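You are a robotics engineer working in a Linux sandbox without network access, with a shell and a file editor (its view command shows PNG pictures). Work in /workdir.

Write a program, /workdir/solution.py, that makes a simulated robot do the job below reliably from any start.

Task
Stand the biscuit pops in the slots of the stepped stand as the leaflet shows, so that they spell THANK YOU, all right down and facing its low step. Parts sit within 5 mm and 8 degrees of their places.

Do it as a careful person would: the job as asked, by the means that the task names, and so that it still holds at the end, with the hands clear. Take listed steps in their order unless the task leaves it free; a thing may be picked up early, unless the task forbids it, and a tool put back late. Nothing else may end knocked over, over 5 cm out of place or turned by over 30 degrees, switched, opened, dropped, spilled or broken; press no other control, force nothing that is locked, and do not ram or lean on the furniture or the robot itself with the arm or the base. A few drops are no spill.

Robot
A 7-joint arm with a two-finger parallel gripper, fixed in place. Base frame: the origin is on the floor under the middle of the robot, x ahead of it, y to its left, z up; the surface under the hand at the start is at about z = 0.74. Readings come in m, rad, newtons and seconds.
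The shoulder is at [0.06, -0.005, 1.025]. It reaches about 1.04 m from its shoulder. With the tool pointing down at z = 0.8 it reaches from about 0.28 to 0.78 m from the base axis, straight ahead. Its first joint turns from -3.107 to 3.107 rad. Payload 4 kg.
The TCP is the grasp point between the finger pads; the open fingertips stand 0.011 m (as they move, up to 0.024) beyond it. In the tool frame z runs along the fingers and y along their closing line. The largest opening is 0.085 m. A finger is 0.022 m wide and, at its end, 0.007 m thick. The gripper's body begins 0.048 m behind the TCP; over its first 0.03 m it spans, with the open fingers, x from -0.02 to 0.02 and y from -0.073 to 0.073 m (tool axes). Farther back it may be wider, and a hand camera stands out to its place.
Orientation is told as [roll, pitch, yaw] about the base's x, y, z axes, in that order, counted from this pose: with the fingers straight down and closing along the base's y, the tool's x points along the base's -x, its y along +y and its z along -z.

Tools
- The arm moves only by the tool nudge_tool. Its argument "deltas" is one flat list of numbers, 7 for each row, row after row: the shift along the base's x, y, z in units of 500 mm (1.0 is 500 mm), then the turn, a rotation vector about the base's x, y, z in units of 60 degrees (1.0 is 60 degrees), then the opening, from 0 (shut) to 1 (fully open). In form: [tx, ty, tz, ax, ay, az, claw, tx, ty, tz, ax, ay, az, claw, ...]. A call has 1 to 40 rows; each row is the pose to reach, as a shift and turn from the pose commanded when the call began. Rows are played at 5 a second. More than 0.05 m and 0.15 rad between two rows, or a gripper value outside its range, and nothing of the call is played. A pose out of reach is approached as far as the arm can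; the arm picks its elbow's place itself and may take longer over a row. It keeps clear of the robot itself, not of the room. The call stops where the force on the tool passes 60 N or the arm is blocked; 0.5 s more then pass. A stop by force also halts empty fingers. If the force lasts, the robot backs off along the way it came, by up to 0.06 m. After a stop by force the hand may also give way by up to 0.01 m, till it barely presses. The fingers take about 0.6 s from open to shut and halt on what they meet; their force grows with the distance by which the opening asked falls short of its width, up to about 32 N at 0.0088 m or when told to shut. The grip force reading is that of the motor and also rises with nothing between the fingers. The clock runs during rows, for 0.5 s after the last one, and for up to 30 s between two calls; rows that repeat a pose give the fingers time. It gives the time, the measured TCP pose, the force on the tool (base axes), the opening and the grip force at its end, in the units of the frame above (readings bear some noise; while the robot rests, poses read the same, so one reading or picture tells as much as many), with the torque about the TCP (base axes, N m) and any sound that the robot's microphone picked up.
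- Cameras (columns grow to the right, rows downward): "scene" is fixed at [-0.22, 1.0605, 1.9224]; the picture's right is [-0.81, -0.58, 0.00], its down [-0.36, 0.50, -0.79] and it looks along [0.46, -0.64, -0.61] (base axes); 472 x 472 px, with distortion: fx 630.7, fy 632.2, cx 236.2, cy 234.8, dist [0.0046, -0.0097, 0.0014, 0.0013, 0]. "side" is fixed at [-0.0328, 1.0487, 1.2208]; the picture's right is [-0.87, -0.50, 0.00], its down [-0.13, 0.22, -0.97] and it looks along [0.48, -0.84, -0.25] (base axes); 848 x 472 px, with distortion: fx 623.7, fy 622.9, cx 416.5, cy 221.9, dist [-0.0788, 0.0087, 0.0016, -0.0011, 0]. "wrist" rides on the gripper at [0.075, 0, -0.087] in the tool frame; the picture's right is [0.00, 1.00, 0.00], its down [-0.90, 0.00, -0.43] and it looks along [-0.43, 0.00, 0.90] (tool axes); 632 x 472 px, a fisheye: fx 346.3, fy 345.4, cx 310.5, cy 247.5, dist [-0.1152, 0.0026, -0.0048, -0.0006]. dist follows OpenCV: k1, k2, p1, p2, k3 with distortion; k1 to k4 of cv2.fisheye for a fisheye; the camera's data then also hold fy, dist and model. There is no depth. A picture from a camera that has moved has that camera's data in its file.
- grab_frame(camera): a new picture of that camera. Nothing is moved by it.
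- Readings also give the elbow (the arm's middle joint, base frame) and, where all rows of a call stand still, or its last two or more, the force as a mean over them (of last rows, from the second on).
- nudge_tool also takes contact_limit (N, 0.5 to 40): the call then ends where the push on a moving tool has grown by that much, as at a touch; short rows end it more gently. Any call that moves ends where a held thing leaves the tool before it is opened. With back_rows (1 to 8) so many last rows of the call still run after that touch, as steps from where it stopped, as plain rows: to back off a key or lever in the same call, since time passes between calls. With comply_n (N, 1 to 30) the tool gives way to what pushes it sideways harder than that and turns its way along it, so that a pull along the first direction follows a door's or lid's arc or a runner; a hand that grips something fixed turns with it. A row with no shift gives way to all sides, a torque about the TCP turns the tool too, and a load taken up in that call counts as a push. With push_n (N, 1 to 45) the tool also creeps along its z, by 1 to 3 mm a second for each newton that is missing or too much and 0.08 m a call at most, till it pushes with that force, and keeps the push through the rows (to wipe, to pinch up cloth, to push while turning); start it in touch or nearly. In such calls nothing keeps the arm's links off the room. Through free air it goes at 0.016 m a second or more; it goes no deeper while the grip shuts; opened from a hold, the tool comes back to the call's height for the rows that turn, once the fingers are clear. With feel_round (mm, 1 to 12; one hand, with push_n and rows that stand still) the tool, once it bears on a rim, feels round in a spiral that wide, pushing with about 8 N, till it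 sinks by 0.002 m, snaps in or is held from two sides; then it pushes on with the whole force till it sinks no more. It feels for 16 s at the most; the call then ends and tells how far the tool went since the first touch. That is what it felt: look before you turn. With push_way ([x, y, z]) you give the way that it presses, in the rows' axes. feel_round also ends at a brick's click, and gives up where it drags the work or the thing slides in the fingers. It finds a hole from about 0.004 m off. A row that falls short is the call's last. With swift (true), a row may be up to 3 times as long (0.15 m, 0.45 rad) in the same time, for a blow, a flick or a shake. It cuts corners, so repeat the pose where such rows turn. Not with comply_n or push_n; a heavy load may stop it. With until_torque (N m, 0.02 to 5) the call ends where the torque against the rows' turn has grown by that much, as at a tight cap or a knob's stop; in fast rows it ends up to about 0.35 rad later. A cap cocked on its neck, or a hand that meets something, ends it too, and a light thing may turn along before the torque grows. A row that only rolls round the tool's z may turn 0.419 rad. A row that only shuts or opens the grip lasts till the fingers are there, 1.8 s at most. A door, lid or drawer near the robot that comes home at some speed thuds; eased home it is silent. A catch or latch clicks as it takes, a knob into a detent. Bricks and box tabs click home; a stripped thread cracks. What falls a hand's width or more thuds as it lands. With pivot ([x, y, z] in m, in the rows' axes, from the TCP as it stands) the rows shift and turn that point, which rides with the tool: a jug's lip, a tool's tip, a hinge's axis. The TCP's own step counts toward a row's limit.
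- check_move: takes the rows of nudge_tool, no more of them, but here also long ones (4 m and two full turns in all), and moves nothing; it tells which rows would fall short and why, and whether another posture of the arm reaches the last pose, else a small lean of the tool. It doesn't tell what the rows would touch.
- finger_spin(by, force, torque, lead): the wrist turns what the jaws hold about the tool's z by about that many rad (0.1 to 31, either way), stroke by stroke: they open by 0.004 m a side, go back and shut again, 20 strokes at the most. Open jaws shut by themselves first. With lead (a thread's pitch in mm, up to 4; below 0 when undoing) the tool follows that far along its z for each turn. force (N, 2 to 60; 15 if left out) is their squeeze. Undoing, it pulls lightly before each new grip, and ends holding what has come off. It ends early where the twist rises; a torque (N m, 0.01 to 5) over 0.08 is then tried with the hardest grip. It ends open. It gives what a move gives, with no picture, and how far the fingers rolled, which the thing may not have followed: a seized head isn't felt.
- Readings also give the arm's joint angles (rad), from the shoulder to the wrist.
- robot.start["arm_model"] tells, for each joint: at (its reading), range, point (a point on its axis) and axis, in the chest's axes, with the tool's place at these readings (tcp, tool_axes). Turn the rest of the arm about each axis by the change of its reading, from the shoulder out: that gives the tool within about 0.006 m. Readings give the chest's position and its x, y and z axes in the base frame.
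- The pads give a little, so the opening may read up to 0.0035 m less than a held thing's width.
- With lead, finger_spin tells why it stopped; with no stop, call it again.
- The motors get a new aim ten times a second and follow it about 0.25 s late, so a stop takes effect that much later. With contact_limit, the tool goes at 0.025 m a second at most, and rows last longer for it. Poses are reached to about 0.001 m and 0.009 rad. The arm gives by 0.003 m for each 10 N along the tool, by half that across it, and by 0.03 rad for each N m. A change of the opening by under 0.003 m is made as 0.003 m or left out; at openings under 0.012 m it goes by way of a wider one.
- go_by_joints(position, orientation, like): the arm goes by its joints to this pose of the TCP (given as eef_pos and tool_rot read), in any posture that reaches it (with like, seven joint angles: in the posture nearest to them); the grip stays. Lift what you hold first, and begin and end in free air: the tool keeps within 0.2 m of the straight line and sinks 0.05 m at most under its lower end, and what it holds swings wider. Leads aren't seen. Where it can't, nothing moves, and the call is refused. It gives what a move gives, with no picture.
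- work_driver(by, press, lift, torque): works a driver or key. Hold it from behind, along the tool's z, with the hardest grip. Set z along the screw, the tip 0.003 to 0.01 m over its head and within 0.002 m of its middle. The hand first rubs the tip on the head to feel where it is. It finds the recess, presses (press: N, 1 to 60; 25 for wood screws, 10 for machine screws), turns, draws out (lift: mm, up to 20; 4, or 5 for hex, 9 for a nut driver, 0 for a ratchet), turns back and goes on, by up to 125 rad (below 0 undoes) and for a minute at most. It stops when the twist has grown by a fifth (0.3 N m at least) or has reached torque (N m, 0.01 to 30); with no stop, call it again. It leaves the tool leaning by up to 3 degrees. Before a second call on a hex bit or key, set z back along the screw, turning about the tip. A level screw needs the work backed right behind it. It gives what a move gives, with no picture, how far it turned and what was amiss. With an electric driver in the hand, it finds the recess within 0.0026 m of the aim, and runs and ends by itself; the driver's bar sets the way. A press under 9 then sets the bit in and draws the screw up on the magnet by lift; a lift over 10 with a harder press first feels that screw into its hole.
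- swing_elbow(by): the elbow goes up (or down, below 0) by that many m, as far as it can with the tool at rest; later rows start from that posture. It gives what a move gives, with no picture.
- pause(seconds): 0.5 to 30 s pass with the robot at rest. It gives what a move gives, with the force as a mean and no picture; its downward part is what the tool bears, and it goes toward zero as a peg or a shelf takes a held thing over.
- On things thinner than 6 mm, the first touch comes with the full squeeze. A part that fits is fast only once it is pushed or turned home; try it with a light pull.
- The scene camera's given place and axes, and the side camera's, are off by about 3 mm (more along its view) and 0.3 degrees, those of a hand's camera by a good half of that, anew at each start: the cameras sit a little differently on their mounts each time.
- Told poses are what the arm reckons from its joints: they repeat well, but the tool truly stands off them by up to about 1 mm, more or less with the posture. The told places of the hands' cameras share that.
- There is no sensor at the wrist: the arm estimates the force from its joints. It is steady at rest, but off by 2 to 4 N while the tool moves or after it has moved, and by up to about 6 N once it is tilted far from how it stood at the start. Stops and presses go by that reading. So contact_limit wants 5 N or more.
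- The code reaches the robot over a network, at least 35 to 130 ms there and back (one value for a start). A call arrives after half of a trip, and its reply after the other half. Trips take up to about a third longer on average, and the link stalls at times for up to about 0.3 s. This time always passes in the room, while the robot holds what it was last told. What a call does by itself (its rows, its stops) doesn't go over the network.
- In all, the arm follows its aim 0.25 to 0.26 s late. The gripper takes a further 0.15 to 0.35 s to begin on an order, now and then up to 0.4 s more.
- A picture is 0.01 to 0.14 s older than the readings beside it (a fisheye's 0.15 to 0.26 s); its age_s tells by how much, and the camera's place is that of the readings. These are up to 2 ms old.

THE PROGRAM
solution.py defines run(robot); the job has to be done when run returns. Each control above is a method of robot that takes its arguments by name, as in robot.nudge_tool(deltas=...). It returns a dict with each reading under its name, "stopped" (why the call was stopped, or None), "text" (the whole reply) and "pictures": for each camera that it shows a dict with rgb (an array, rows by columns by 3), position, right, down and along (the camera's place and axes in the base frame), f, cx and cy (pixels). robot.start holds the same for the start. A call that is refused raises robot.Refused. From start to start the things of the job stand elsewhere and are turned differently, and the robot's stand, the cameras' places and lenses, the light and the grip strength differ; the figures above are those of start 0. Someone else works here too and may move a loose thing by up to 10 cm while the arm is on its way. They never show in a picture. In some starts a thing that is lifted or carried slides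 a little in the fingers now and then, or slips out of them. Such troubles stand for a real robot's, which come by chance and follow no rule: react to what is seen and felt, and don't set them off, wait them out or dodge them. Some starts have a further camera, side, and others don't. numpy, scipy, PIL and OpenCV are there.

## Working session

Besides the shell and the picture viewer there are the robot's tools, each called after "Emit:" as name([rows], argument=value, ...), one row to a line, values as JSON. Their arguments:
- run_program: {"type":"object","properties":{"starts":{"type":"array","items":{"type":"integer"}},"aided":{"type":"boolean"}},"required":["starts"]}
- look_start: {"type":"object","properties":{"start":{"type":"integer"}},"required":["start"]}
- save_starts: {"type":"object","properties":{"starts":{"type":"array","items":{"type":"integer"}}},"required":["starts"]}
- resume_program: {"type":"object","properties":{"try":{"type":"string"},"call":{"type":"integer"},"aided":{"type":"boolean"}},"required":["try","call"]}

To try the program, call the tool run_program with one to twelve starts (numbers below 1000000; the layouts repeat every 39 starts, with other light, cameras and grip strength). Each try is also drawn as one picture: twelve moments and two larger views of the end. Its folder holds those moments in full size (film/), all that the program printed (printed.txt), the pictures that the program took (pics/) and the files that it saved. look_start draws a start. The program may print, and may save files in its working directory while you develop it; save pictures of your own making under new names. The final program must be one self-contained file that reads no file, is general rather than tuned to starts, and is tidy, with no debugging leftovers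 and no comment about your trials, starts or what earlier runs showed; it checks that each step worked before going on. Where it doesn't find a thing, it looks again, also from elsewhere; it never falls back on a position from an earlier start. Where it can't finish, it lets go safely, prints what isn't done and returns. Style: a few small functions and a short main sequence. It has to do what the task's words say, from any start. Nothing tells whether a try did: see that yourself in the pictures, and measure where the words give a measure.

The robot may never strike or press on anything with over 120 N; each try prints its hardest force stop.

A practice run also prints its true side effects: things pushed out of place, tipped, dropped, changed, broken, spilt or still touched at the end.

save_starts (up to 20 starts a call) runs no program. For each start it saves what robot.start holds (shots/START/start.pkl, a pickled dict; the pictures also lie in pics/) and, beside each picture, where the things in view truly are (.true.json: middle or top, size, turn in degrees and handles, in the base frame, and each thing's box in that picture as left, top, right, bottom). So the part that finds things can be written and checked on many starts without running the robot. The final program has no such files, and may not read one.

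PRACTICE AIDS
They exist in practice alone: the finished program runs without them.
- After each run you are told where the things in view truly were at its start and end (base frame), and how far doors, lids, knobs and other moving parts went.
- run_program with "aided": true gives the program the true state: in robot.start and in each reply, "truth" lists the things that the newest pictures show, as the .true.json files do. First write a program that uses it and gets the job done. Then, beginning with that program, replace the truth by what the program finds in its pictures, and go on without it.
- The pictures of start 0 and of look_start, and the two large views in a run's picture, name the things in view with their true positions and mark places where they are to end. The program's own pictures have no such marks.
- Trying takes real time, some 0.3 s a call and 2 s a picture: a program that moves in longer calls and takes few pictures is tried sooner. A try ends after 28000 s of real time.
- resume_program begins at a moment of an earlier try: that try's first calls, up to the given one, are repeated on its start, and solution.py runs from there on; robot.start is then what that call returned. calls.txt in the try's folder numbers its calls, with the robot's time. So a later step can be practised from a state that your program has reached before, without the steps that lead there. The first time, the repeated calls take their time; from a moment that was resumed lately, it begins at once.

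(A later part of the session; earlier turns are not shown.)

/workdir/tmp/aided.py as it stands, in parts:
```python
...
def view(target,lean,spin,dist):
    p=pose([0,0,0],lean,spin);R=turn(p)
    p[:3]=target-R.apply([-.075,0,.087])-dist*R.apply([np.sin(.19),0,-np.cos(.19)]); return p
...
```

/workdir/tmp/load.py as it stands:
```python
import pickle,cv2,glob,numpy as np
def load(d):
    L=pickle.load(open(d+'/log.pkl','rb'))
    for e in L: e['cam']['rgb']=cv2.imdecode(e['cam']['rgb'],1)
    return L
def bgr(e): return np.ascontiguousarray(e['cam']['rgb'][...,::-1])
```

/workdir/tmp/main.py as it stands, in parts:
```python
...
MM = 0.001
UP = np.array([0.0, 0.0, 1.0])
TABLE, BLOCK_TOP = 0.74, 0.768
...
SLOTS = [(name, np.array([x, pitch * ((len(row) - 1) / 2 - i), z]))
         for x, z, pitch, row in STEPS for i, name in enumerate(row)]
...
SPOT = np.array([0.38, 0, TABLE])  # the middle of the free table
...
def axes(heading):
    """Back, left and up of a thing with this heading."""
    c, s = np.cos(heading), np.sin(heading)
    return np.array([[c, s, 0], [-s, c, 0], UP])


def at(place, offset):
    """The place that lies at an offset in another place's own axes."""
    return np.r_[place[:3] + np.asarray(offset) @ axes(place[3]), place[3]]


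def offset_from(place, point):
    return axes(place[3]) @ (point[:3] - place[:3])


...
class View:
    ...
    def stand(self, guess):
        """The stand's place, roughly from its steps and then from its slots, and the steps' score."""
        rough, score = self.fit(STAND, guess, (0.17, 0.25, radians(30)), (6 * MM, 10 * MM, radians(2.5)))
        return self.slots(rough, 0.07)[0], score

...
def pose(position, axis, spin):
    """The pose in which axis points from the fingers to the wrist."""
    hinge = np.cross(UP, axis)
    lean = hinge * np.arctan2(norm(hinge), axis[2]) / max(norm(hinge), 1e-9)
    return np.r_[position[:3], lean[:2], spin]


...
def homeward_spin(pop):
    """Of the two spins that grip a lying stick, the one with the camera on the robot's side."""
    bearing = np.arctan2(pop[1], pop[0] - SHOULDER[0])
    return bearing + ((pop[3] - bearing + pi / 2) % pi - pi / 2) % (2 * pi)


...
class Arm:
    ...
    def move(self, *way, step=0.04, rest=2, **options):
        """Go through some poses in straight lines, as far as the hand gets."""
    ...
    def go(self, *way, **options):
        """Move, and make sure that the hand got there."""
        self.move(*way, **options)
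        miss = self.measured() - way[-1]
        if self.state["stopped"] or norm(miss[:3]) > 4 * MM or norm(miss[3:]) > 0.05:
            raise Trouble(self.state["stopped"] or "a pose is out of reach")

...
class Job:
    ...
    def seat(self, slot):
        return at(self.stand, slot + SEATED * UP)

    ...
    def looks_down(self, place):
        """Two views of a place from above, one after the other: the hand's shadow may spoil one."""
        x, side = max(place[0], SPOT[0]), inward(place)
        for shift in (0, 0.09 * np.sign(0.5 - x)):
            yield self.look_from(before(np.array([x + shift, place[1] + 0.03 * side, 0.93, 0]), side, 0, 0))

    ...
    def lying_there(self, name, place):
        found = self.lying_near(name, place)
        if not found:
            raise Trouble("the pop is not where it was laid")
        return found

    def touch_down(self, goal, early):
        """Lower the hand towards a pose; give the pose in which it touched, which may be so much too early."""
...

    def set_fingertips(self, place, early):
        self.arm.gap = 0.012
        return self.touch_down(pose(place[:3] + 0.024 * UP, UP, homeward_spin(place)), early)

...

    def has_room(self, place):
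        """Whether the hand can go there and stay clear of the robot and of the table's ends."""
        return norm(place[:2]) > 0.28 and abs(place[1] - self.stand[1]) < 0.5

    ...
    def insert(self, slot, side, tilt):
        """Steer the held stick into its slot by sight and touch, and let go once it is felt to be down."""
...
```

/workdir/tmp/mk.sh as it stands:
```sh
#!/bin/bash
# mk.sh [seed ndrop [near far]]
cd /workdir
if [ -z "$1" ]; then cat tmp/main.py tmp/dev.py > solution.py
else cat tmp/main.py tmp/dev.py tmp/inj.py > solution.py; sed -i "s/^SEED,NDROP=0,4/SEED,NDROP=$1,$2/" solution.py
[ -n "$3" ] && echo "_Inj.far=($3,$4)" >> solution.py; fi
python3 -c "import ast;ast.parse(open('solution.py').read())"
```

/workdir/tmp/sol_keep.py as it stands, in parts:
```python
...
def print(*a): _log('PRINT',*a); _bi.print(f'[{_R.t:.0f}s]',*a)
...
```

```bash
cd /workdir && grep -v "^POPS" runs/043_start27/out.txt | sed 's/ j \[.*\]//; s/stopped in row \([0-9]*\).*/STOP \1/' | awk '/tip_over|looks_down/{c=1} c' | cut -c1-130 | head -22
```

```text
  #32 PIC 12 look_from looks_down
  #33 t850.5 go 20 p [0.4864, 0.0982, 0.9561] F [1.2, 1.6, 0.6] T [-0.23, 0.39, 0.05] o 0.012 0.0  
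  #34 t855.2 go 20 p [0.5142, 0.1083, 0.8799] F [0.7, -0.4, 0.5] T [0.0, 0.1, 0.01] o 0.012 0.1  
  #35 t856.0 go 1 p [0.5142, 0.1083, 0.8801] F [0.8, -0.4, 0.5] T [0.02, 0.12, 0.03] o 0.012 0.1  
  #36 t860.6 feel 20 p [0.514, 0.1081, 0.7818] F [0.2, 0.9, 0.1] T [-0.13, 0.19, 0.2] o 0.012 0.1  
FEEL touch_down -0.2
  #37 t862.8 feel 13 p [0.5144, 0.108, 0.7776] F [-1.3, 1.1, 1.9] T [-0.16, 0.11, 0.0] o 0.012 0.0 STOP 8
FEEL touch_down 13.6
  #38 t867.4 draw_out 20 p [0.4773, 0.1078, 0.7642] F [3.3, 1.1, 5.8] T [-0.08, 0.13, 0.11] o 0.012 0.1  
  #39 t871.3 draw_out 16 p [0.4455, 0.108, 0.7642] F [2.8, 1.4, 4.0] T [-0.17, 0.2, -0.01] o 0.012 0.4  
  #40 t875.9 go 20 p [0.4519, 0.1204, 0.9543] F [-0.4, 0.9, -0.1] T [-0.21, 0.04, 0.1] o 0.012 0.0  
  #41 t880.5 go 20 p [0.4623, 0.1368, 0.9561] F [-0.2, 1.3, -0.1] T [-0.26, 0.08, 0.14] o 0.012 0.0  
  #42 t881.8 go 3 p [0.4623, 0.1368, 0.956] F [0.0, 1.2, 0.0] T [-0.27, 0.12, 0.14] o 0.012 0.0  
  #43 PIC 13 look_from looks_down
LYING 0.42 [0.508  0.1504 0.74   1.6232]
LYING 0.36 [0.506  0.1508 0.74   1.6428]
  #44 t883.8 go 5 p [0.5522, 0.1373, 0.9553] F [-0.6, 1.5, 1.2] T [-0.29, 0.09, 0.05] o 0.012 0.1  
  #45 PIC 14 look_from looks_down
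LYING 0.29 [ 0.5004  0.0585  0.74   -1.7279]
LYING 0.27 [0.4991 0.1005 0.74   2.3169]
  #46 t885.7 go 4 p [0.5002, 0.0768, 0.9559] F [0.1, -0.4, 0.3] T [-0.03, 0.21, 0.05] o 0.012 0.0  
  #47 PIC 15 look_from looks_down
```

```bash
cd /workdir && grep -v "^POPS" runs/043_start27/out.txt | sed 's/ j \[.*\]//; s/stopped in row \([0-9]*\).*/STOP \1/' | awk '/PIC 15 /{c=1} c' | grep -v " go \| fingers" | cut -c1-130 | head -40; python3 - <<'E'
import sys; sys.path.insert(0,'/workdir/tmp')
from load import *
L=load('/workdir/runs/043_start27'); last=None
for i,e in enumerate(L):
    T=[(t['centre'],t['yaw'],t['tilt']) for t in e['truth'] if 'heart' in t['name'] and t['tilt']>8]
    if T!=last: print(i,e['n'],T); last=T
E
```

```text
  #47 PIC 15 look_from looks_down
  #51 t900.7 feel 20 p [0.5113, 0.1045, 0.7795] F [-0.3, -0.2, 0.2] T [-0.04, 0.06, 0.12] o 0.012 0.1  
FEEL touch_down -2.5
  #52 t902.5 feel 13 p [0.5118, 0.1054, 0.778] F [-0.2, 1.9, 1.7] T [-0.36, 0.13, 0.11] o 0.012 0.0 STOP 6
FEEL touch_down 14.0
  #53 t907.1 draw_out 20 p [0.4737, 0.1045, 0.7641] F [2.1, 1.6, 4.3] T [-0.1, -0.07, -0.03] o 0.012 0.0  
  #54 t910.7 draw_out 15 p [0.4433, 0.1048, 0.7641] F [3.3, 0.1, 5.5] T [-0.06, 0.25, 0.03] o 0.012 0.1  
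  #58 PIC 16 look_from looks_down
LYING 0.44 [0.5057 0.1497 0.74   1.4988]
LYING 0.38 [0.5069 0.1484 0.74   1.4661]
  #60 PIC 17 look_from looks_down
LYING 0.39 [0.5037 0.1452 0.74   1.5381]
LYING 0.33 [0.505  0.1522 0.74   1.5315]
  #62 PIC 18 look_from looks_down
  #66 t940.4 feel 20 p [0.5057, 0.0956, 0.7801] F [0.1, 1.1, 0.6] T [-0.2, 0.14, 0.09] o 0.012 0.0  
FEEL touch_down -1.9
  #67 t943.5 feel 13 p [0.5055, 0.0954, 0.7679] F [-0.1, 1.6, 1.7] T [-0.3, 0.34, 0.06] o 0.012 0.1 STOP 13
FEEL touch_down 3.9
  #68 t948.1 draw_out 20 p [0.4693, 0.0956, 0.7641] F [2.9, 0.6, 5.8] T [0.05, 0.0, 0.09] o 0.012 0.0  
  #69 t951.8 draw_out 15 p [0.438, 0.0958, 0.7643] F [3.1, 1.9, 4.5] T [-0.19, 0.23, 0.17] o 0.012 0.1  
  #73 PIC 19 look_from looks_down
LYING 0.85 [ 0.4929  0.0515  0.74   -1.6166]
LYING 0.35 [0.499  0.1371 0.74   1.4661]
  #77 t977.4 feel 20 p [0.4914, 0.0517, 0.7821] F [1.0, 0.3, 1.5] T [-0.11, 0.33, 0.04] o 0.012 0.1  
FEEL touch_down -2.9
  #78 t980.1 feel 13 p [0.4913, 0.0516, 0.7735] F [1.2, 0.4, 1.9] T [-0.14, 0.41, -0.02] o 0.012 0.2 STOP 10
FEEL touch_down 6.5
  #79 t984.7 draw_out 20 p [0.4534, 0.0519, 0.7735] F [2.3, 1.4, 4.4] T [-0.15, 0.39, 0.06] o 0.012 0.1  
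  #80 t988.3 draw_out 15 p [0.4249, 0.0521, 0.7731] F [2.3, 1.2, 6.9] T [-0.19, 0.08, 0.11] o 0.012 0.1  
  #84 PIC 20 look_from looks_down
LYING 0.82 [ 0.4309  0.052   0.74   -1.6035]
LYING 0.35 [ 0.425   0.0339  0.74   -1.7082]
  #86 t1006.3 feel 20 p [0.4312, 0.1028, 0.7729] F [-0.6, 1.0, -0.3] T [-0.09, -0.03, 0.15] o 0.022 0.1  
FEEL touch_down -3.1
  #87 t1009.0 feel 13 p [0.4309, 0.1035, 0.7642] F [0.5, 0.8, -0.1] T [-0.11, -0.01, 0.22] o 0.022 0.1 STOP 10
FEEL touch_down 6.2
  #103 t1033.6 put_down 5 p [0.3792, 0.0518, 0.7939] F [1.6, 1.2, -0.3] T [-0.11, 0.44, 0.02] o 0.0091 16.9  
  #104 t1037.2 feel 15 p [0.3798, 0.0515, 0.7651] F [1.5, 1.2, 0.0] T [-0.17, 0.37, 0.19] o 0.0091 16.8  
FEEL put_down 0.1
  #106 t1040.1 put_down 3 p [0.3797, 0.0516, 0.7942] F [-0.1, 1.2, 1.4] T [-0.15, 0.2, 0.12] o 0.0224 0.0  
0 4 [([0.512, 0.079, 0.754], -162.0, 78)]
13 43 [([0.51, 0.079, 0.754], -165.0, 79)]
16 58 [([0.501, 0.078, 0.745], 176.0, 90)]
19 73 [([0.494, 0.078, 0.745], 177.0, 90)]
20 84 [([0.432, 0.079, 0.745], 178.0, 90)]
21 109 [([0.38, 0.027, 0.745], 180.0, 90)]
24 143 []
```

```bash
cd /workdir && python3 - <<'E'
s=open('tmp/main.py').read()
a=s.index("    def set_fingertips(self"); b=s.index("    def has_room(")
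s=s[:a]+'''    def set_fingertips(self, place):
        """Set the fingertips down at a place, or on a biscuit or stick that lies there."""
        self.arm.gap = 0.012
        return self.touch_down(pose(place[:3] + 0.024 * UP, UP, homeward_spin(place)), 0.02)

    def draw_out(self, place):
        """Wipe what lies at a place towards the robot."""
        start = self.set_fingertips(np.r_[place[:3], self.stand[3]])
        self.arm.move(start - (0.07, 0, 0, 0, 0, 0), step=2 * MM, rest=0, push_n=6)

    def tip_over(self, glimpse):
        """Lay a pop flat that rests on its rim or leans on the stand; tell where it should lie then."""
        strays = (pop for view in self.looks_down(glimpse) for pop in view.strays(glimpse, (0.03, 0.03), self.stand))
        pop = next(strays, None)
        if pop is None:
            return glimpse
        if all(abs(offset_from(self.stand, pop)[:2]) < (0.13, 0.17)):  # there is no room to push it from behind
            self.draw_out(at(pop, (-0.055, 0, TABLE - pop[2])))
            return pop[:3] - (0.02, 0, 0)
        way = 0.03 * np.sign(offset_from(pop, SPOT)[1]) * axes(pop[3])[1]
        start = self.set_fingertips(pop + np.r_[5 * MM * UP - way, 0])
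        self.arm.go(start + np.r_[way, 0, 0, 0], step=8 * MM)
        return pop[:3] + way

    def pull_clear(self, name, pop):
        """Draw a lying pop out if it is too near the stand or a block for the hand; give its place."""
        things = [self.seat(slot) for _, slot in SLOTS] + [place for _, place in self.pops]
        near = [thing[0] for thing in things if norm((thing - at(pop, (-0.041, 0, 0)))[:2]) < 0.08]
        if not near or pop[0] > min(near):
            return pop
        self.draw_out(pop)
        return self.lying_there(name, pop[:3] - (0.05, 0, 0))[0]

'''+s[b:]
open('tmp/main.py','w').write(s)
E
awk 'length>120' tmp/main.py; cp tmp/main.py tmp/main_v8.py; tmp/mk.sh 11 3 0.08 0.6
```

```text
(no output)
```

Emit:
run_program(starts=[38,40,41,42,43,44], aided=true)

```text
start 38: the program ran to its end; ended at 1224 s after 570 calls; force stops 0; side effects: none; picture: runs/044_start38/film.png
truly, at the start (base frame, m): stepped stand middle [0.625, 0.086, 0.795], turned -83.0 degrees; teddy biscuit pop middle [0.615, 0.423, 0.794], turned -79.0 degrees; flower biscuit pop middle [0.652, -0.267, 0.793], turned -90.0 degrees; teddy biscuit pop middle [0.575, -0.18, 0.794], turned -90.0 degrees; letter t biscuit pop middle [0.545, 0.38, 0.794], turned -79.0 degrees; letter h biscuit pop middle [0.636, 0.309, 0.794], turned -79.0 degrees; letter a biscuit pop middle [0.651, -0.151, 0.794], turned -90.0 degrees; letter n biscuit pop middle [0.575, -0.238, 0.794], turned -90.0 degrees; letter k biscuit pop middle [0.604, 0.48, 0.794], turned -79.0 degrees; heart biscuit pop middle [0.535, 0.437, 0.793], turned -79.0 degrees; letter y biscuit pop middle [0.575, -0.122, 0.794], turned -90.0 degrees; letter o biscuit pop middle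 [0.625, 0.366, 0.794], turned -79.0 degrees; letter u biscuit pop middle [0.556, 0.323, 0.794], turned -79.0 degrees; heart biscuit pop middle [0.651, -0.209, 0.793], turned -90.0 degrees; waiting block middle [0.616, -0.195, 0.754], turned -90.0 degrees
truly, at the end (base frame, m): stepped stand middle [0.625, 0.086, 0.795], turned -83.0 degrees; teddy biscuit pop middle [0.682, 0.015, 0.876], turned -83.0 degrees; flower biscuit pop middle [0.672, 0.093, 0.875], turned -83.0 degrees; teddy biscuit pop middle [0.661, 0.172, 0.876], turned -83.0 degrees; letter t biscuit pop middle [0.608, 0.193, 0.836], turned -83.0 degrees; letter h biscuit pop middle [0.614, 0.139, 0.836], turned -83.0 degrees; letter a biscuit pop middle [0.625, 0.087, 0.836], turned -83.0 degrees; letter n biscuit pop middle [0.628, 0.032, 0.836], turned -83.0 degrees; letter k biscuit pop middle [0.635, -0.021, 0.836], turned -83.0 degrees; heart biscuit pop middle [0.587, -0.028, 0.795], turned -83.0 degrees; letter y biscuit pop middle [0.565, 0.133, 0.796], turned -83.0 degrees; letter o biscuit pop middle [0.572, 0.08, 0.796], turned -83.0 degrees; letter u biscuit pop middle [0.579, 0.026, 0.796], turned -83.0 degrees; heart biscuit pop middle [0.558, 0.186, 0.795], turned -83.0 degrees; waiting block middle [0.616, -0.195, 0.754], turned -90.0 degrees
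[85s] flower: INJECTED DROP at [ 0.54 -0.16  0.96]
[273s] found flower ([0.409, -0.111], -6, np.True_) 
[586s] K: INJECTED DROP at [0.49 0.19 0.96]
[671s] found K ([0.423, 0.179], -120, np.False_) 
[913s] O: INJECTED DROP at [0.56 0.08 0.89]
[999s] found O ([0.571, 0.078], 3, np.True_) 
[1217s] All pops stand in their slots.

start 40: the program ran to its end; ended at 1084 s after 499 calls; force stops 0; side effects: none; picture: runs/044_start40/film.png
truly, at the start (base frame, m): stepped stand middle [0.633, 0.008, 0.795], turned -89.0 degrees; teddy biscuit pop middle [0.641, 0.316, 0.794], turned -93.0 degrees; flower biscuit pop middle [0.652, -0.367, 0.793], turned -90.0 degrees; teddy biscuit pop middle [0.576, -0.28, 0.794], turned -90.0 degrees; letter t biscuit pop middle [0.563, 0.292, 0.794], turned -93.0 degrees; letter h biscuit pop middle [0.634, 0.201, 0.794], turned -93.0 degrees; letter a biscuit pop middle [0.651, -0.251, 0.794], turned -90.0 degrees; letter n biscuit pop middle [0.575, -0.338, 0.794], turned -90.0 degrees; letter k biscuit pop middle [0.644, 0.374, 0.794], turned -93.0 degrees; heart biscuit pop middle [0.567, 0.349, 0.793], turned -93.0 degrees; letter y biscuit pop middle [0.575, -0.222, 0.794], turned -90.0 degrees; letter o biscuit pop middle [0.638, 0.259, 0.794], turned -93.0 degrees; letter u biscuit pop middle [0.56, 0.234, 0.794], turned -93.0 degrees; heart biscuit pop middle [0.652, -0.309, 0.793], turned -90.0 degrees; waiting block middle [0.616, -0.295, 0.754], turned -90.0 degrees
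truly, at the end (base frame, m): stepped stand middle [0.633, 0.008, 0.795], turned -89.0 degrees; teddy biscuit pop middle [0.682, -0.07, 0.876], turned -89.0 degrees; flower biscuit pop middle [0.68, 0.01, 0.875], turned -89.0 degrees; teddy biscuit pop middle [0.678, 0.089, 0.876], turned -89.0 degrees; letter t biscuit pop middle [0.63, 0.115, 0.836], turned -89.0 degrees; letter h biscuit pop middle [0.628, 0.061, 0.836], turned -89.0 degrees; letter a biscuit pop middle [0.629, 0.008, 0.836], turned -89.0 degrees; letter n biscuit pop middle [0.631, -0.047, 0.836], turned -89.0 degrees; letter k biscuit pop middle [0.632, -0.101, 0.836], turned -89.0 degrees; heart biscuit pop middle [0.583, -0.101, 0.795], turned -89.0 degrees; letter y biscuit pop middle [0.578, 0.06, 0.796], turned -89.0 degrees; letter o biscuit pop middle [0.579, 0.006, 0.796], turned -89.0 degrees; letter u biscuit pop middle [0.581, -0.047, 0.796], turned -89.0 degrees; heart biscuit pop middle [0.578, 0.114, 0.795], turned -89.0 degrees
[150s] T: INJECTED DROP at [0.51 0.11 0.96]
[238s] found T ([0.422, 0.104], -165, np.True_) 
[473s] K: INJECTED DROP at [0.51 0.06 0.95]
[558s] found K ([0.451, 0.114], -87, np.False_) 
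[733s] Y: INJECTED DROP at [0.51 0.02 0.96]
[823s] found Y ([0.424, 0.034], 89, np.False_) 
[1078s] All pops stand in their slots.

start 41: the program ran to its end; ended at 1250 s after 594 calls; force stops 0; side effects: none; picture: runs/044_start41/film.png
truly, at the start (base frame, m): stepped stand middle [0.64, -0.051, 0.795], turned -98.0 degrees; teddy biscuit pop middle [0.688, 0.27, 0.794], turned -88.0 degrees; flower biscuit pop middle [0.68, -0.413, 0.793], turned -76.0 degrees; teddy biscuit pop middle [0.585, -0.347, 0.794], turned -76.0 degrees; letter t biscuit pop middle [0.612, 0.238, 0.794], turned -88.0 degrees; letter h biscuit pop middle [0.691, 0.154, 0.794], turned -88.0 degrees; letter a biscuit pop middle [0.651, -0.3, 0.794], turned -76.0 degrees; letter n biscuit pop middle [0.599, -0.404, 0.794], turned -76.0 degrees; letter k biscuit pop middle [0.685, 0.328, 0.794], turned -88.0 degrees; heart biscuit pop middle [0.611, 0.296, 0.793], turned -88.0 degrees; letter y biscuit pop middle [0.57, -0.291, 0.794], turned -76.0 degrees; letter o biscuit pop middle [0.689, 0.212, 0.794], turned -88.0 degrees; letter u biscuit pop middle [0.614, 0.18, 0.794], turned -88.0 degrees; heart biscuit pop middle [0.666, -0.356, 0.793], turned -76.0 degrees; waiting block middle [0.628, -0.351, 0.754], turned -76.0 degrees
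truly, at the end (base frame, m): stepped stand middle [0.639, -0.051, 0.795], turned -99.0 degrees; teddy biscuit pop middle [0.674, -0.137, 0.876], turned -99.0 degrees; flower biscuit pop middle [0.686, -0.058, 0.875], turned -99.0 degrees; teddy biscuit pop middle [0.698, 0.021, 0.876], turned -99.0 degrees; letter t biscuit pop middle [0.652, 0.057, 0.836], turned -99.0 degrees; letter h biscuit pop middle [0.644, 0.004, 0.836], turned -99.0 degrees; letter a biscuit pop middle [0.636, -0.05, 0.836], turned -99.0 degrees; letter n biscuit pop middle [0.627, -0.103, 0.836], turned -99.0 degrees; letter k biscuit pop middle [0.62, -0.159, 0.836], turned -99.0 degrees; heart biscuit pop middle [0.604, 0.064, 0.795], turned -99.0 degrees; letter y biscuit pop middle [0.595, 0.011, 0.796], turned -99.0 degrees; letter o biscuit pop middle [0.586, -0.043, 0.796], turned -99.0 degrees; letter u biscuit pop middle [0.578, -0.096, 0.796], turned -99.0 degrees; heart biscuit pop middle [0.571, -0.149, 0.795], turned -99.0 degrees
[164s] T: INJECTED DROP at [0.64 0.06 0.93]
[261s] found T ([0.604, 0.065], -8, np.True_) 
[458s] A: INJECTED DROP at [ 0.49 -0.25  0.96]
[570s] found A ([0.435, -0.333], -140, np.False_) 
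[816s] heart: INJECTED DROP at [ 0.48 -0.34  0.95]
[1055s] found heart ([0.402, -0.362], 166, np.False_) 
[1243s] All pops stand in their slots.

start 42: the program ran to its end; ended at 1125 s after 502 calls; force stops 0; side effects: none; picture: runs/044_start42/film.png
truly, at the start (base frame, m): stepped stand middle [0.676, -0.063, 0.795], turned -98.0 degrees; teddy biscuit pop middle [0.703, 0.267, 0.794], turned -94.0 degrees; flower biscuit pop middle [0.702, -0.417, 0.793], turned -90.0 degrees; teddy biscuit pop middle [0.626, -0.33, 0.794], turned -90.0 degrees; letter t biscuit pop middle [0.624, 0.244, 0.794], turned -94.0 degrees; letter h biscuit pop middle [0.694, 0.152, 0.794], turned -94.0 degrees; letter a biscuit pop middle [0.701, -0.301, 0.794], turned -90.0 degrees; letter n biscuit pop middle [0.625, -0.388, 0.794], turned -90.0 degrees; letter k biscuit pop middle [0.706, 0.325, 0.794], turned -94.0 degrees; heart biscuit pop middle [0.629, 0.302, 0.793], turned -94.0 degrees; letter y biscuit pop middle [0.625, -0.272, 0.794], turned -90.0 degrees; letter o biscuit pop middle [0.698, 0.21, 0.794], turned -94.0 degrees; letter u biscuit pop middle [0.62, 0.186, 0.794], turned -94.0 degrees; heart biscuit pop middle [0.702, -0.359, 0.793], turned -90.0 degrees; drying block middle [0.666, 0.241, 0.754], turned -94.0 degrees
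truly, at the end (base frame, m): stepped stand middle [0.676, -0.063, 0.795], turned -98.0 degrees; teddy biscuit pop middle [0.716, -0.147, 0.876], turned -98.0 degrees; flower biscuit pop middle [0.723, -0.069, 0.875], turned -98.0 degrees; teddy biscuit pop middle [0.735, 0.009, 0.876], turned -97.0 degrees; letter t biscuit pop middle [0.688, 0.045, 0.836], turned -98.0 degrees; letter h biscuit pop middle [0.68, -0.008, 0.836], turned -98.0 degrees; letter a biscuit pop middle [0.673, -0.062, 0.836], turned -98.0 degrees; letter n biscuit pop middle [0.669, -0.117, 0.836], turned -98.0 degrees; letter k biscuit pop middle [0.657, -0.169, 0.836], turned -98.0 degrees; heart biscuit pop middle [0.609, -0.162, 0.795], turned -98.0 degrees; letter y biscuit pop middle [0.631, -0.002, 0.796], turned -98.0 degrees; letter o biscuit pop middle [0.623, -0.056, 0.796], turned -98.0 degrees; letter u biscuit pop middle [0.616, -0.108, 0.796], turned -98.0 degrees; heart biscuit pop middle [0.641, 0.052, 0.795], turned -98.0 degrees
[146s] teddy: INJECTED DROP at [ 0.55 -0.13  0.96]
[239s] found teddy ([0.544, -0.189], -104, np.True_) 
[277s] teddy: a pose is out of reach
[376s] found teddy ([0.479, -0.189], -104, np.True_) 
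[394s] teddy: the pop slipped out
[491s] found teddy ([0.48, -0.186], -102, np.True_) 
[688s] N: INJECTED DROP at [ 0.53 -0.26  0.96]
[790s] found N ([0.449, -0.257], 80, np.False_) 
[1118s] All pops stand in their slots.

start 43: the program ran to its end; ended at 1842 s after 745 calls; force stops 0; side effects: none; picture: runs/044_start43/film.png
truly, at the start (base frame, m): stepped stand middle [0.601, 0.098, 0.795], turned -95.0 degrees; teddy biscuit pop middle [0.631, 0.42, 0.794], turned -89.0 degrees; flower biscuit pop middle [0.652, -0.267, 0.793], turned -90.0 degrees; teddy biscuit pop middle [0.575, -0.18, 0.794], turned -90.0 degrees; letter t biscuit pop middle [0.554, 0.389, 0.794], turned -89.0 degrees; letter h biscuit pop middle [0.632, 0.304, 0.794], turned -89.0 degrees; letter a biscuit pop middle [0.651, -0.151, 0.794], turned -90.0 degrees; letter n biscuit pop middle [0.575, -0.238, 0.794], turned -90.0 degrees; letter k biscuit pop middle [0.629, 0.478, 0.794], turned -89.0 degrees; heart biscuit pop middle [0.555, 0.447, 0.793], turned -89.0 degrees; letter y biscuit pop middle [0.575, -0.122, 0.794], turned -90.0 degrees; letter o biscuit pop middle [0.631, 0.362, 0.794], turned -89.0 degrees; letter u biscuit pop middle [0.555, 0.331, 0.794], turned -89.0 degrees; heart biscuit pop middle [0.651, -0.209, 0.793], turned -90.0 degrees; waiting block middle [0.616, -0.195, 0.754], turned -90.0 degrees
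truly, at the end (base frame, m): stepped stand middle [0.601, 0.098, 0.795], turned -95.0 degrees; teddy biscuit pop middle [0.64, 0.014, 0.876], turned -95.0 degrees; flower biscuit pop middle [0.648, 0.094, 0.875], turned -95.0 degrees; teddy biscuit pop middle [0.655, 0.174, 0.876], turned -95.0 degrees; letter t biscuit pop middle [0.607, 0.206, 0.836], turned -95.0 degrees; letter h biscuit pop middle [0.602, 0.153, 0.836], turned -95.0 degrees; letter a biscuit pop middle [0.597, 0.099, 0.836], turned -95.0 degrees; letter n biscuit pop middle [0.274, -0.03, 0.746], turned -84.0 degrees; letter k biscuit pop middle [0.587, -0.009, 0.836], turned -95.0 degrees; heart biscuit pop middle [0.538, -0.004, 0.795], turned -95.0 degrees; letter y biscuit pop middle [0.552, 0.157, 0.796], turned -95.0 degrees; letter o biscuit pop middle [0.547, 0.104, 0.796], turned -95.0 degrees; letter u biscuit pop middle [0.542, 0.049, 0.796], turned -95.0 degrees; heart biscuit pop middle [0.559, 0.211, 0.795], turned -96.0 degrees; waiting block middle [0.616, -0.195, 0.754], turned -90.0 degrees
[94s] flower: INJECTED DROP at [ 0.47 -0.04  0.95]
[190s] found flower ([0.499, 0.087], -110, np.True_) 
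[494s] N: INJECTED DROP at [ 0.47 -0.05  0.96]
[592s] found N ([0.299, -0.028], 5, np.True_) 
[604s] N: something is in the fingers' way
[697s] found N ([0.3, -0.028], 5, np.True_) 
[710s] N: something is in the fingers' way
[802s] found N ([0.3, -0.028], 5, np.True_) 
[814s] N: something is in the fingers' way
[907s] found N ([0.3, -0.028], 5, np.True_) 
[922s] N: something is in the fingers' way
[1019s] found N ([0.299, -0.027], 6, np.True_) 
[1033s] N: something is in the fingers' way
[1129s] found N ([0.3, -0.027], 6, np.True_) 
[1142s] N: something is in the fingers' way
[1234s] found N ([0.299, -0.027], 5, np.True_) 
[1246s] N: something is in the fingers' way
[1421s] U: INJECTED DROP at [0.48 0.13 0.95]
[1619s] found U ([0.431, -0.01], 100, np.False_) 
[1834s] Not in place: N

start 44: the program ran to its end; ended at 1690 s after 699 calls; force stops 0; side effects: none; picture: runs/044_start44/film.png
truly, at the start (base frame, m): stepped stand middle [0.667, 0.041, 0.795], turned -98.0 degrees; teddy biscuit pop middle [0.684, 0.372, 0.794], turned -82.0 degrees; flower biscuit pop middle [0.702, -0.317, 0.793], turned -90.0 degrees; teddy biscuit pop middle [0.625, -0.23, 0.794], turned -90.0 degrees; letter t biscuit pop middle [0.612, 0.332, 0.794], turned -82.0 degrees; letter h biscuit pop middle [0.699, 0.257, 0.794], turned -82.0 degrees; letter a biscuit pop middle [0.701, -0.201, 0.794], turned -90.0 degrees; letter n biscuit pop middle [0.625, -0.288, 0.794], turned -90.0 degrees; letter k biscuit pop middle [0.674, 0.429, 0.794], turned -82.0 degrees; heart biscuit pop middle [0.604, 0.39, 0.793], turned -82.0 degrees; letter y biscuit pop middle [0.625, -0.172, 0.794], turned -90.0 degrees; letter o biscuit pop middle [0.691, 0.314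, 0.794], turned -82.0 degrees; letter u biscuit pop middle [0.62, 0.275, 0.794], turned -82.0 degrees; heart biscuit pop middle [0.702, -0.259, 0.793], turned -90.0 degrees; waiting block middle [0.666, -0.245, 0.754], turned -90.0 degrees
truly, at the end (base frame, m): stepped stand middle [0.667, 0.041, 0.795], turned -98.0 degrees; teddy biscuit pop middle [0.702, -0.045, 0.876], turned -98.0 degrees; flower biscuit pop middle [0.713, 0.034, 0.875], turned -98.0 degrees; teddy biscuit pop middle [0.724, 0.112, 0.876], turned -98.0 degrees; letter t biscuit pop middle [0.678, 0.149, 0.836], turned -98.0 degrees; letter h biscuit pop middle [0.671, 0.095, 0.836], turned -98.0 degrees; letter a biscuit pop middle [0.663, 0.042, 0.836], turned -98.0 degrees; letter n biscuit pop middle [0.656, -0.012, 0.836], turned -98.0 degrees; letter k biscuit pop middle [0.648, -0.065, 0.836], turned -98.0 degrees; heart biscuit pop middle [0.6, -0.059, 0.795], turned -98.0 degrees; letter y biscuit pop middle [0.621, 0.102, 0.796], turned -98.0 degrees; letter o biscuit pop middle [0.614, 0.049, 0.796], turned -98.0 degrees; letter u biscuit pop middle [0.607, -0.005, 0.796], turned -98.0 degrees; heart biscuit pop middle [0.63, 0.156, 0.795], turned -98.0 degrees
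[161s] T: stopped in row 4: the held thing left the tool; the commanded pose is now the measured one
[213s] T: INJECTED DROP at [0.57 0.16 0.96]
[342s] found T ([0.485, 0.195], -80, np.False_) 
[548s] N: INJECTED DROP at [0.54 0.   0.95]
[680s] found N ([0.406, 0.198], -44, np.True_) 
[921s] U: INJECTED DROP at [0.55 0.08 0.96]
[1105s] U: a pose is out of reach
[1198s] found U ([0.531, -0.031], 74, np.False_) 
[1317s] U: something is in the fingers' way
[1452s] found U None []
[1471s] U: stopped in row 5: the held thing left the tool; the commanded pose is now the measured one
[1606s] found U None []
[1683s] All pops stand in their slots.
```

```bash
cd /workdir; cp tmp/main.py solution.py; show(){ grep -m1 -B$3 "$2" runs/$1/out.txt | sed 's/ T \[[^]]*\]//; s/stopped in row \([0-9]*\): \(.\{22\}\).*/STOP \1 \2/' | cut -c1-170; echo ----; }; show 044_start42 "PRINT teddy: a pose" 9; show 044_start42 "PRINT teddy: the pop slipped" 9; show 044_start44 "PRINT U: a pose" 6; show 044_start44 "PRINT U: something" 16; show 044_start43 "PRINT N: something" 7
```

```text
  #104 t255.2 move 20 p [0.5451, -0.1895, 0.7815] F [2.0, -0.5, -1.8] o 0.0125 0.1 j [-0.24, 0.81, 0.23, 1.58, -0.24, 0.78, -2.71]  
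FEEL touch_down -0.5
  #105 t257.9 move 13 p [0.5452, -0.1896, 0.7725] F [2.1, -0.9, 0.1] o 0.0125 0.1 j [-0.24, 0.82, 0.23, 1.58, -0.25, 0.76, -2.7] STOP 10 the force on the tool 
FEEL touch_down 8.5
  #106 t262.4 move 20 p [0.5081, -0.1892, 0.7724] F [1.4, -1.1, 4.7] o 0.0125 0.1 j [-0.26, 0.77, 0.23, 1.72, -0.26, 0.68, -2.65]  
  #107 t266.2 move 16 p [0.4773, -0.1897, 0.7724] F [4.1, 0.3, 6.2] o 0.0125 0.1 j [-0.28, 0.73, 0.23, 1.82, -0.27, 0.62, -2.62]  
  #108 t270.9 move 20 p [0.4813, -0.2021, 0.9527] F [-0.1, -1.6, -0.7] o 0.0125 0.2 j [-0.53, 0.46, -0.13, 1.57, 0.08, 1.11, -0.88]  
  #109 t275.5 move 20 p [0.4905, -0.2179, 0.9546] F [0.0, -0.1, -1.5] o 0.0125 0.0 j [-0.95, 0.62, -0.8, 1.5, 0.46, 1.22, 1.52]  
  #110 t277.1 move 5 p [0.4912, -0.2189, 0.9544] F [0.2, 0.2, -1.7] o 0.0125 0.0 j [-0.96, 0.64, -0.83, 1.49, 0.48, 1.23, 1.64]  
PRINT teddy: a pose is out of reach
----
  #147 t384.1 move 20 p [0.491, -0.1383, 0.7766] F [1.7, -1.1, 0.0] o 0.0224 0.0 j [-0.64, 0.78, -0.5, 1.82, 0.56, 0.69, 1.15]  
FEEL touch_down 0.6
  #148 t387.2 move 13 p [0.4914, -0.1386, 0.764] F [0.4, -0.3, -0.9] o 0.0224 0.5 j [-0.62, 0.8, -0.48, 1.82, 0.58, 0.66, 1.14] STOP 13 the force on the tool 
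FEEL touch_down 6.0
  #149 t388.4 move 3 p [0.4902, -0.139, 0.7651] F [1.5, 0.2, -0.4] o 0.0224 0.0 j [-0.63, 0.8, -0.48, 1.82, 0.57, 0.67, 1.14]  
  #150 t389.9 move 3 p [0.4901, -0.139, 0.7651] F [1.6, 0.2, -0.3] o 0.0144 0.0 j [-0.63, 0.8, -0.48, 1.82, 0.57, 0.67, 1.14]  
  #151 t391.3 move 3 p [0.4901, -0.139, 0.7651] F [1.4, 0.2, -0.3] o 0.0096 2.0 j [-0.63, 0.8, -0.48, 1.82, 0.57, 0.67, 1.14]  
  #152 t393.1 move 6 p [0.4905, -0.1389, 0.7936] F [0.9, 0.2, -2.2] o 0.0096 1.2 j [-0.65, 0.75, -0.52, 1.8, 0.53, 0.74, 1.18]  
  #153 t394.1 move 2 p [0.4905, -0.1389, 0.7936] F [0.9, 0.2, -2.2] o 0.0096 0.8 j [-0.65, 0.75, -0.52, 1.8, 0.53, 0.74, 1.18]  
PRINT teddy: the pop slipped out
----
FEEL touch_down 13.8
  #470 t1090.2 move 20 p [0.5002, -0.0985, 0.7671] F [1.9, -0.5, 5.1] o 0.0121 0.2 j [-0.03, 0.73, 0.3, 1.86, -0.37, 0.59, -2.72]  
  #471 t1094.0 move 16 p [0.469, -0.0987, 0.7646] F [3.2, 0.9, 5.9] o 0.0121 0.5 j [-0.03, 0.7, 0.3, 1.96, -0.38, 0.53, -2.69]  
  #472 t1098.6 move 20 p [0.4917, -0.0895, 0.9543] F [-0.1, 1.2, -1.0] o 0.0121 0.1 j [-0.18, 0.4, 0.03, 1.67, -0.01, 1.08, -1.04]  
  #473 t1103.2 move 20 p [0.5259, -0.0778, 0.9559] F [-1.2, 2.1, 1.4] o 0.0121 0.0 j [-0.57, 0.55, -0.64, 1.53, 0.34, 1.17, 1.31]  
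  #474 t1104.8 move 5 p [0.5348, -0.0776, 0.9553] F [-0.8, 0.7, 2.0] o 0.0121 0.0 j [-0.57, 0.58, -0.66, 1.5, 0.37, 1.19, 1.42]  
PRINT U: a pose is out of reach
----
  #550 t1299.0 move 20 p [0.4195, 0.0004, 1.0799] F [-1.6, 0.7, 1.5] o 0.022 0.0 j [0.08, 0.12, 0.09, 1.62, -0.01, 1.4, -1.56]  
  #551 t1300.0 move 2 p [0.4195, 0.0005, 1.0797] F [-1.6, 0.7, 1.5] o 0.022 0.0 j [0.08, 0.12, 0.09, 1.62, -0.01, 1.4, -1.56]  
  #552 t1301.4 joints [0.4201, 0.0003, 1.0795] None
GRIP -1 0.0
  #553 t1304.5 move 13 p [0.614, -0.0072, 0.8855] F [-1.5, 2.1, 0.4] o 0.022 0.0 j [-0.04, 0.72, -0.04, 1.35, 0.03, 1.08, -1.72]  
  #554 t1306.8 move 8 p [0.615, -0.0066, 0.8625] F [-1.0, 0.9, 2.6] o 0.022 0.1 j [-0.04, 0.74, -0.06, 1.38, 0.05, 1.01, -1.73] STOP 8 the force on the tool 
FEEL transfer 12.5
  #555 t1308.2 move 4 p [0.6101, -0.0055, 0.8797] F [-1.2, 0.3, -0.8] o 0.022 0.0 j [-0.05, 0.72, -0.06, 1.36, 0.04, 1.07, -1.73]  
  #556 t1310.3 move 7 p [0.6106, -0.006, 0.8555] F [-0.8, 0.0, 0.3] o 0.022 0.1 j [-0.04, 0.75, -0.05, 1.39, 0.04, 1.01, -1.72] STOP 7 the force on the tool 
FEEL transfer 5.5
  #557 t1311.7 move 4 p [0.6175, -0.0065, 0.8797] F [-1.4, 2.3, 0.8] o 0.022 0.1 j [-0.04, 0.74, -0.05, 1.33, 0.03, 1.09, -1.73]  
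  #558 t1313.5 move 7 p [0.619, -0.0067, 0.8658] F [-2.4, 2.0, 2.3] o 0.022 0.1 j [-0.04, 0.75, -0.04, 1.35, 0.03, 1.04, -1.73] STOP 6 the force on the tool 
FEEL transfer 15.8
  #559 t1314.9 move 4 p [0.6055, -0.0056, 0.879] F [-1.5, 1.4, 0.4] o 0.022 0.0 j [-0.04, 0.71, -0.04, 1.38, 0.03, 1.05, -1.72]  
  #560 t1316.7 move 7 p [0.6057, -0.0054, 0.8682] F [1.1, 0.8, -0.4] o 0.022 0.0 j [-0.03, 0.72, -0.04, 1.4, 0.03, 1.02, -1.72] STOP 5 the force on the tool 
FEEL transfer 18.2
PRINT U: something is in the fingers' way
----
FOUND N [array([ 0.2994, -0.0276,  0.74  ,  0.0916]), np.True_] [('letter n', [0.274, -0.03, 0.746], -84.0, 90)]
PRINT found N ([0.299, -0.028], 5, np.True_) 
  #259 t597.1 move 20 p [0.3124, -0.0438, 0.9571] F [-0.4, -1.0, 0.0] o 0.0215 0.0 j [-0.71, 0.01, -0.52, 2.17, 0.0, 0.96, -0.63]  
  #260 t601.8 move 20 p [0.2478, -0.032, 0.8744] F [0.0, -0.8, 0.6] o 0.0215 0.0 j [-0.78, 0.07, -0.62, 2.5, 0.07, 0.6, -2.96]  
  #261 t602.8 move 2 p [0.2479, -0.0322, 0.8746] F [0.1, -0.8, 0.8] o 0.0215 0.0 j [-0.78, 0.07, -0.63, 2.5, 0.07, 0.59, -2.96]  
  #262 t604.4 move 20 p [0.2495, -0.0327, 0.8562] F [0.1, -1.7, 0.7] o 0.0215 0.0 j [-0.72, 0.15, -0.6, 2.53, 0.17, 0.5, -3.08]  
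FEEL touch_down 80.2
PRINT N: something is in the fingers' way
----
```

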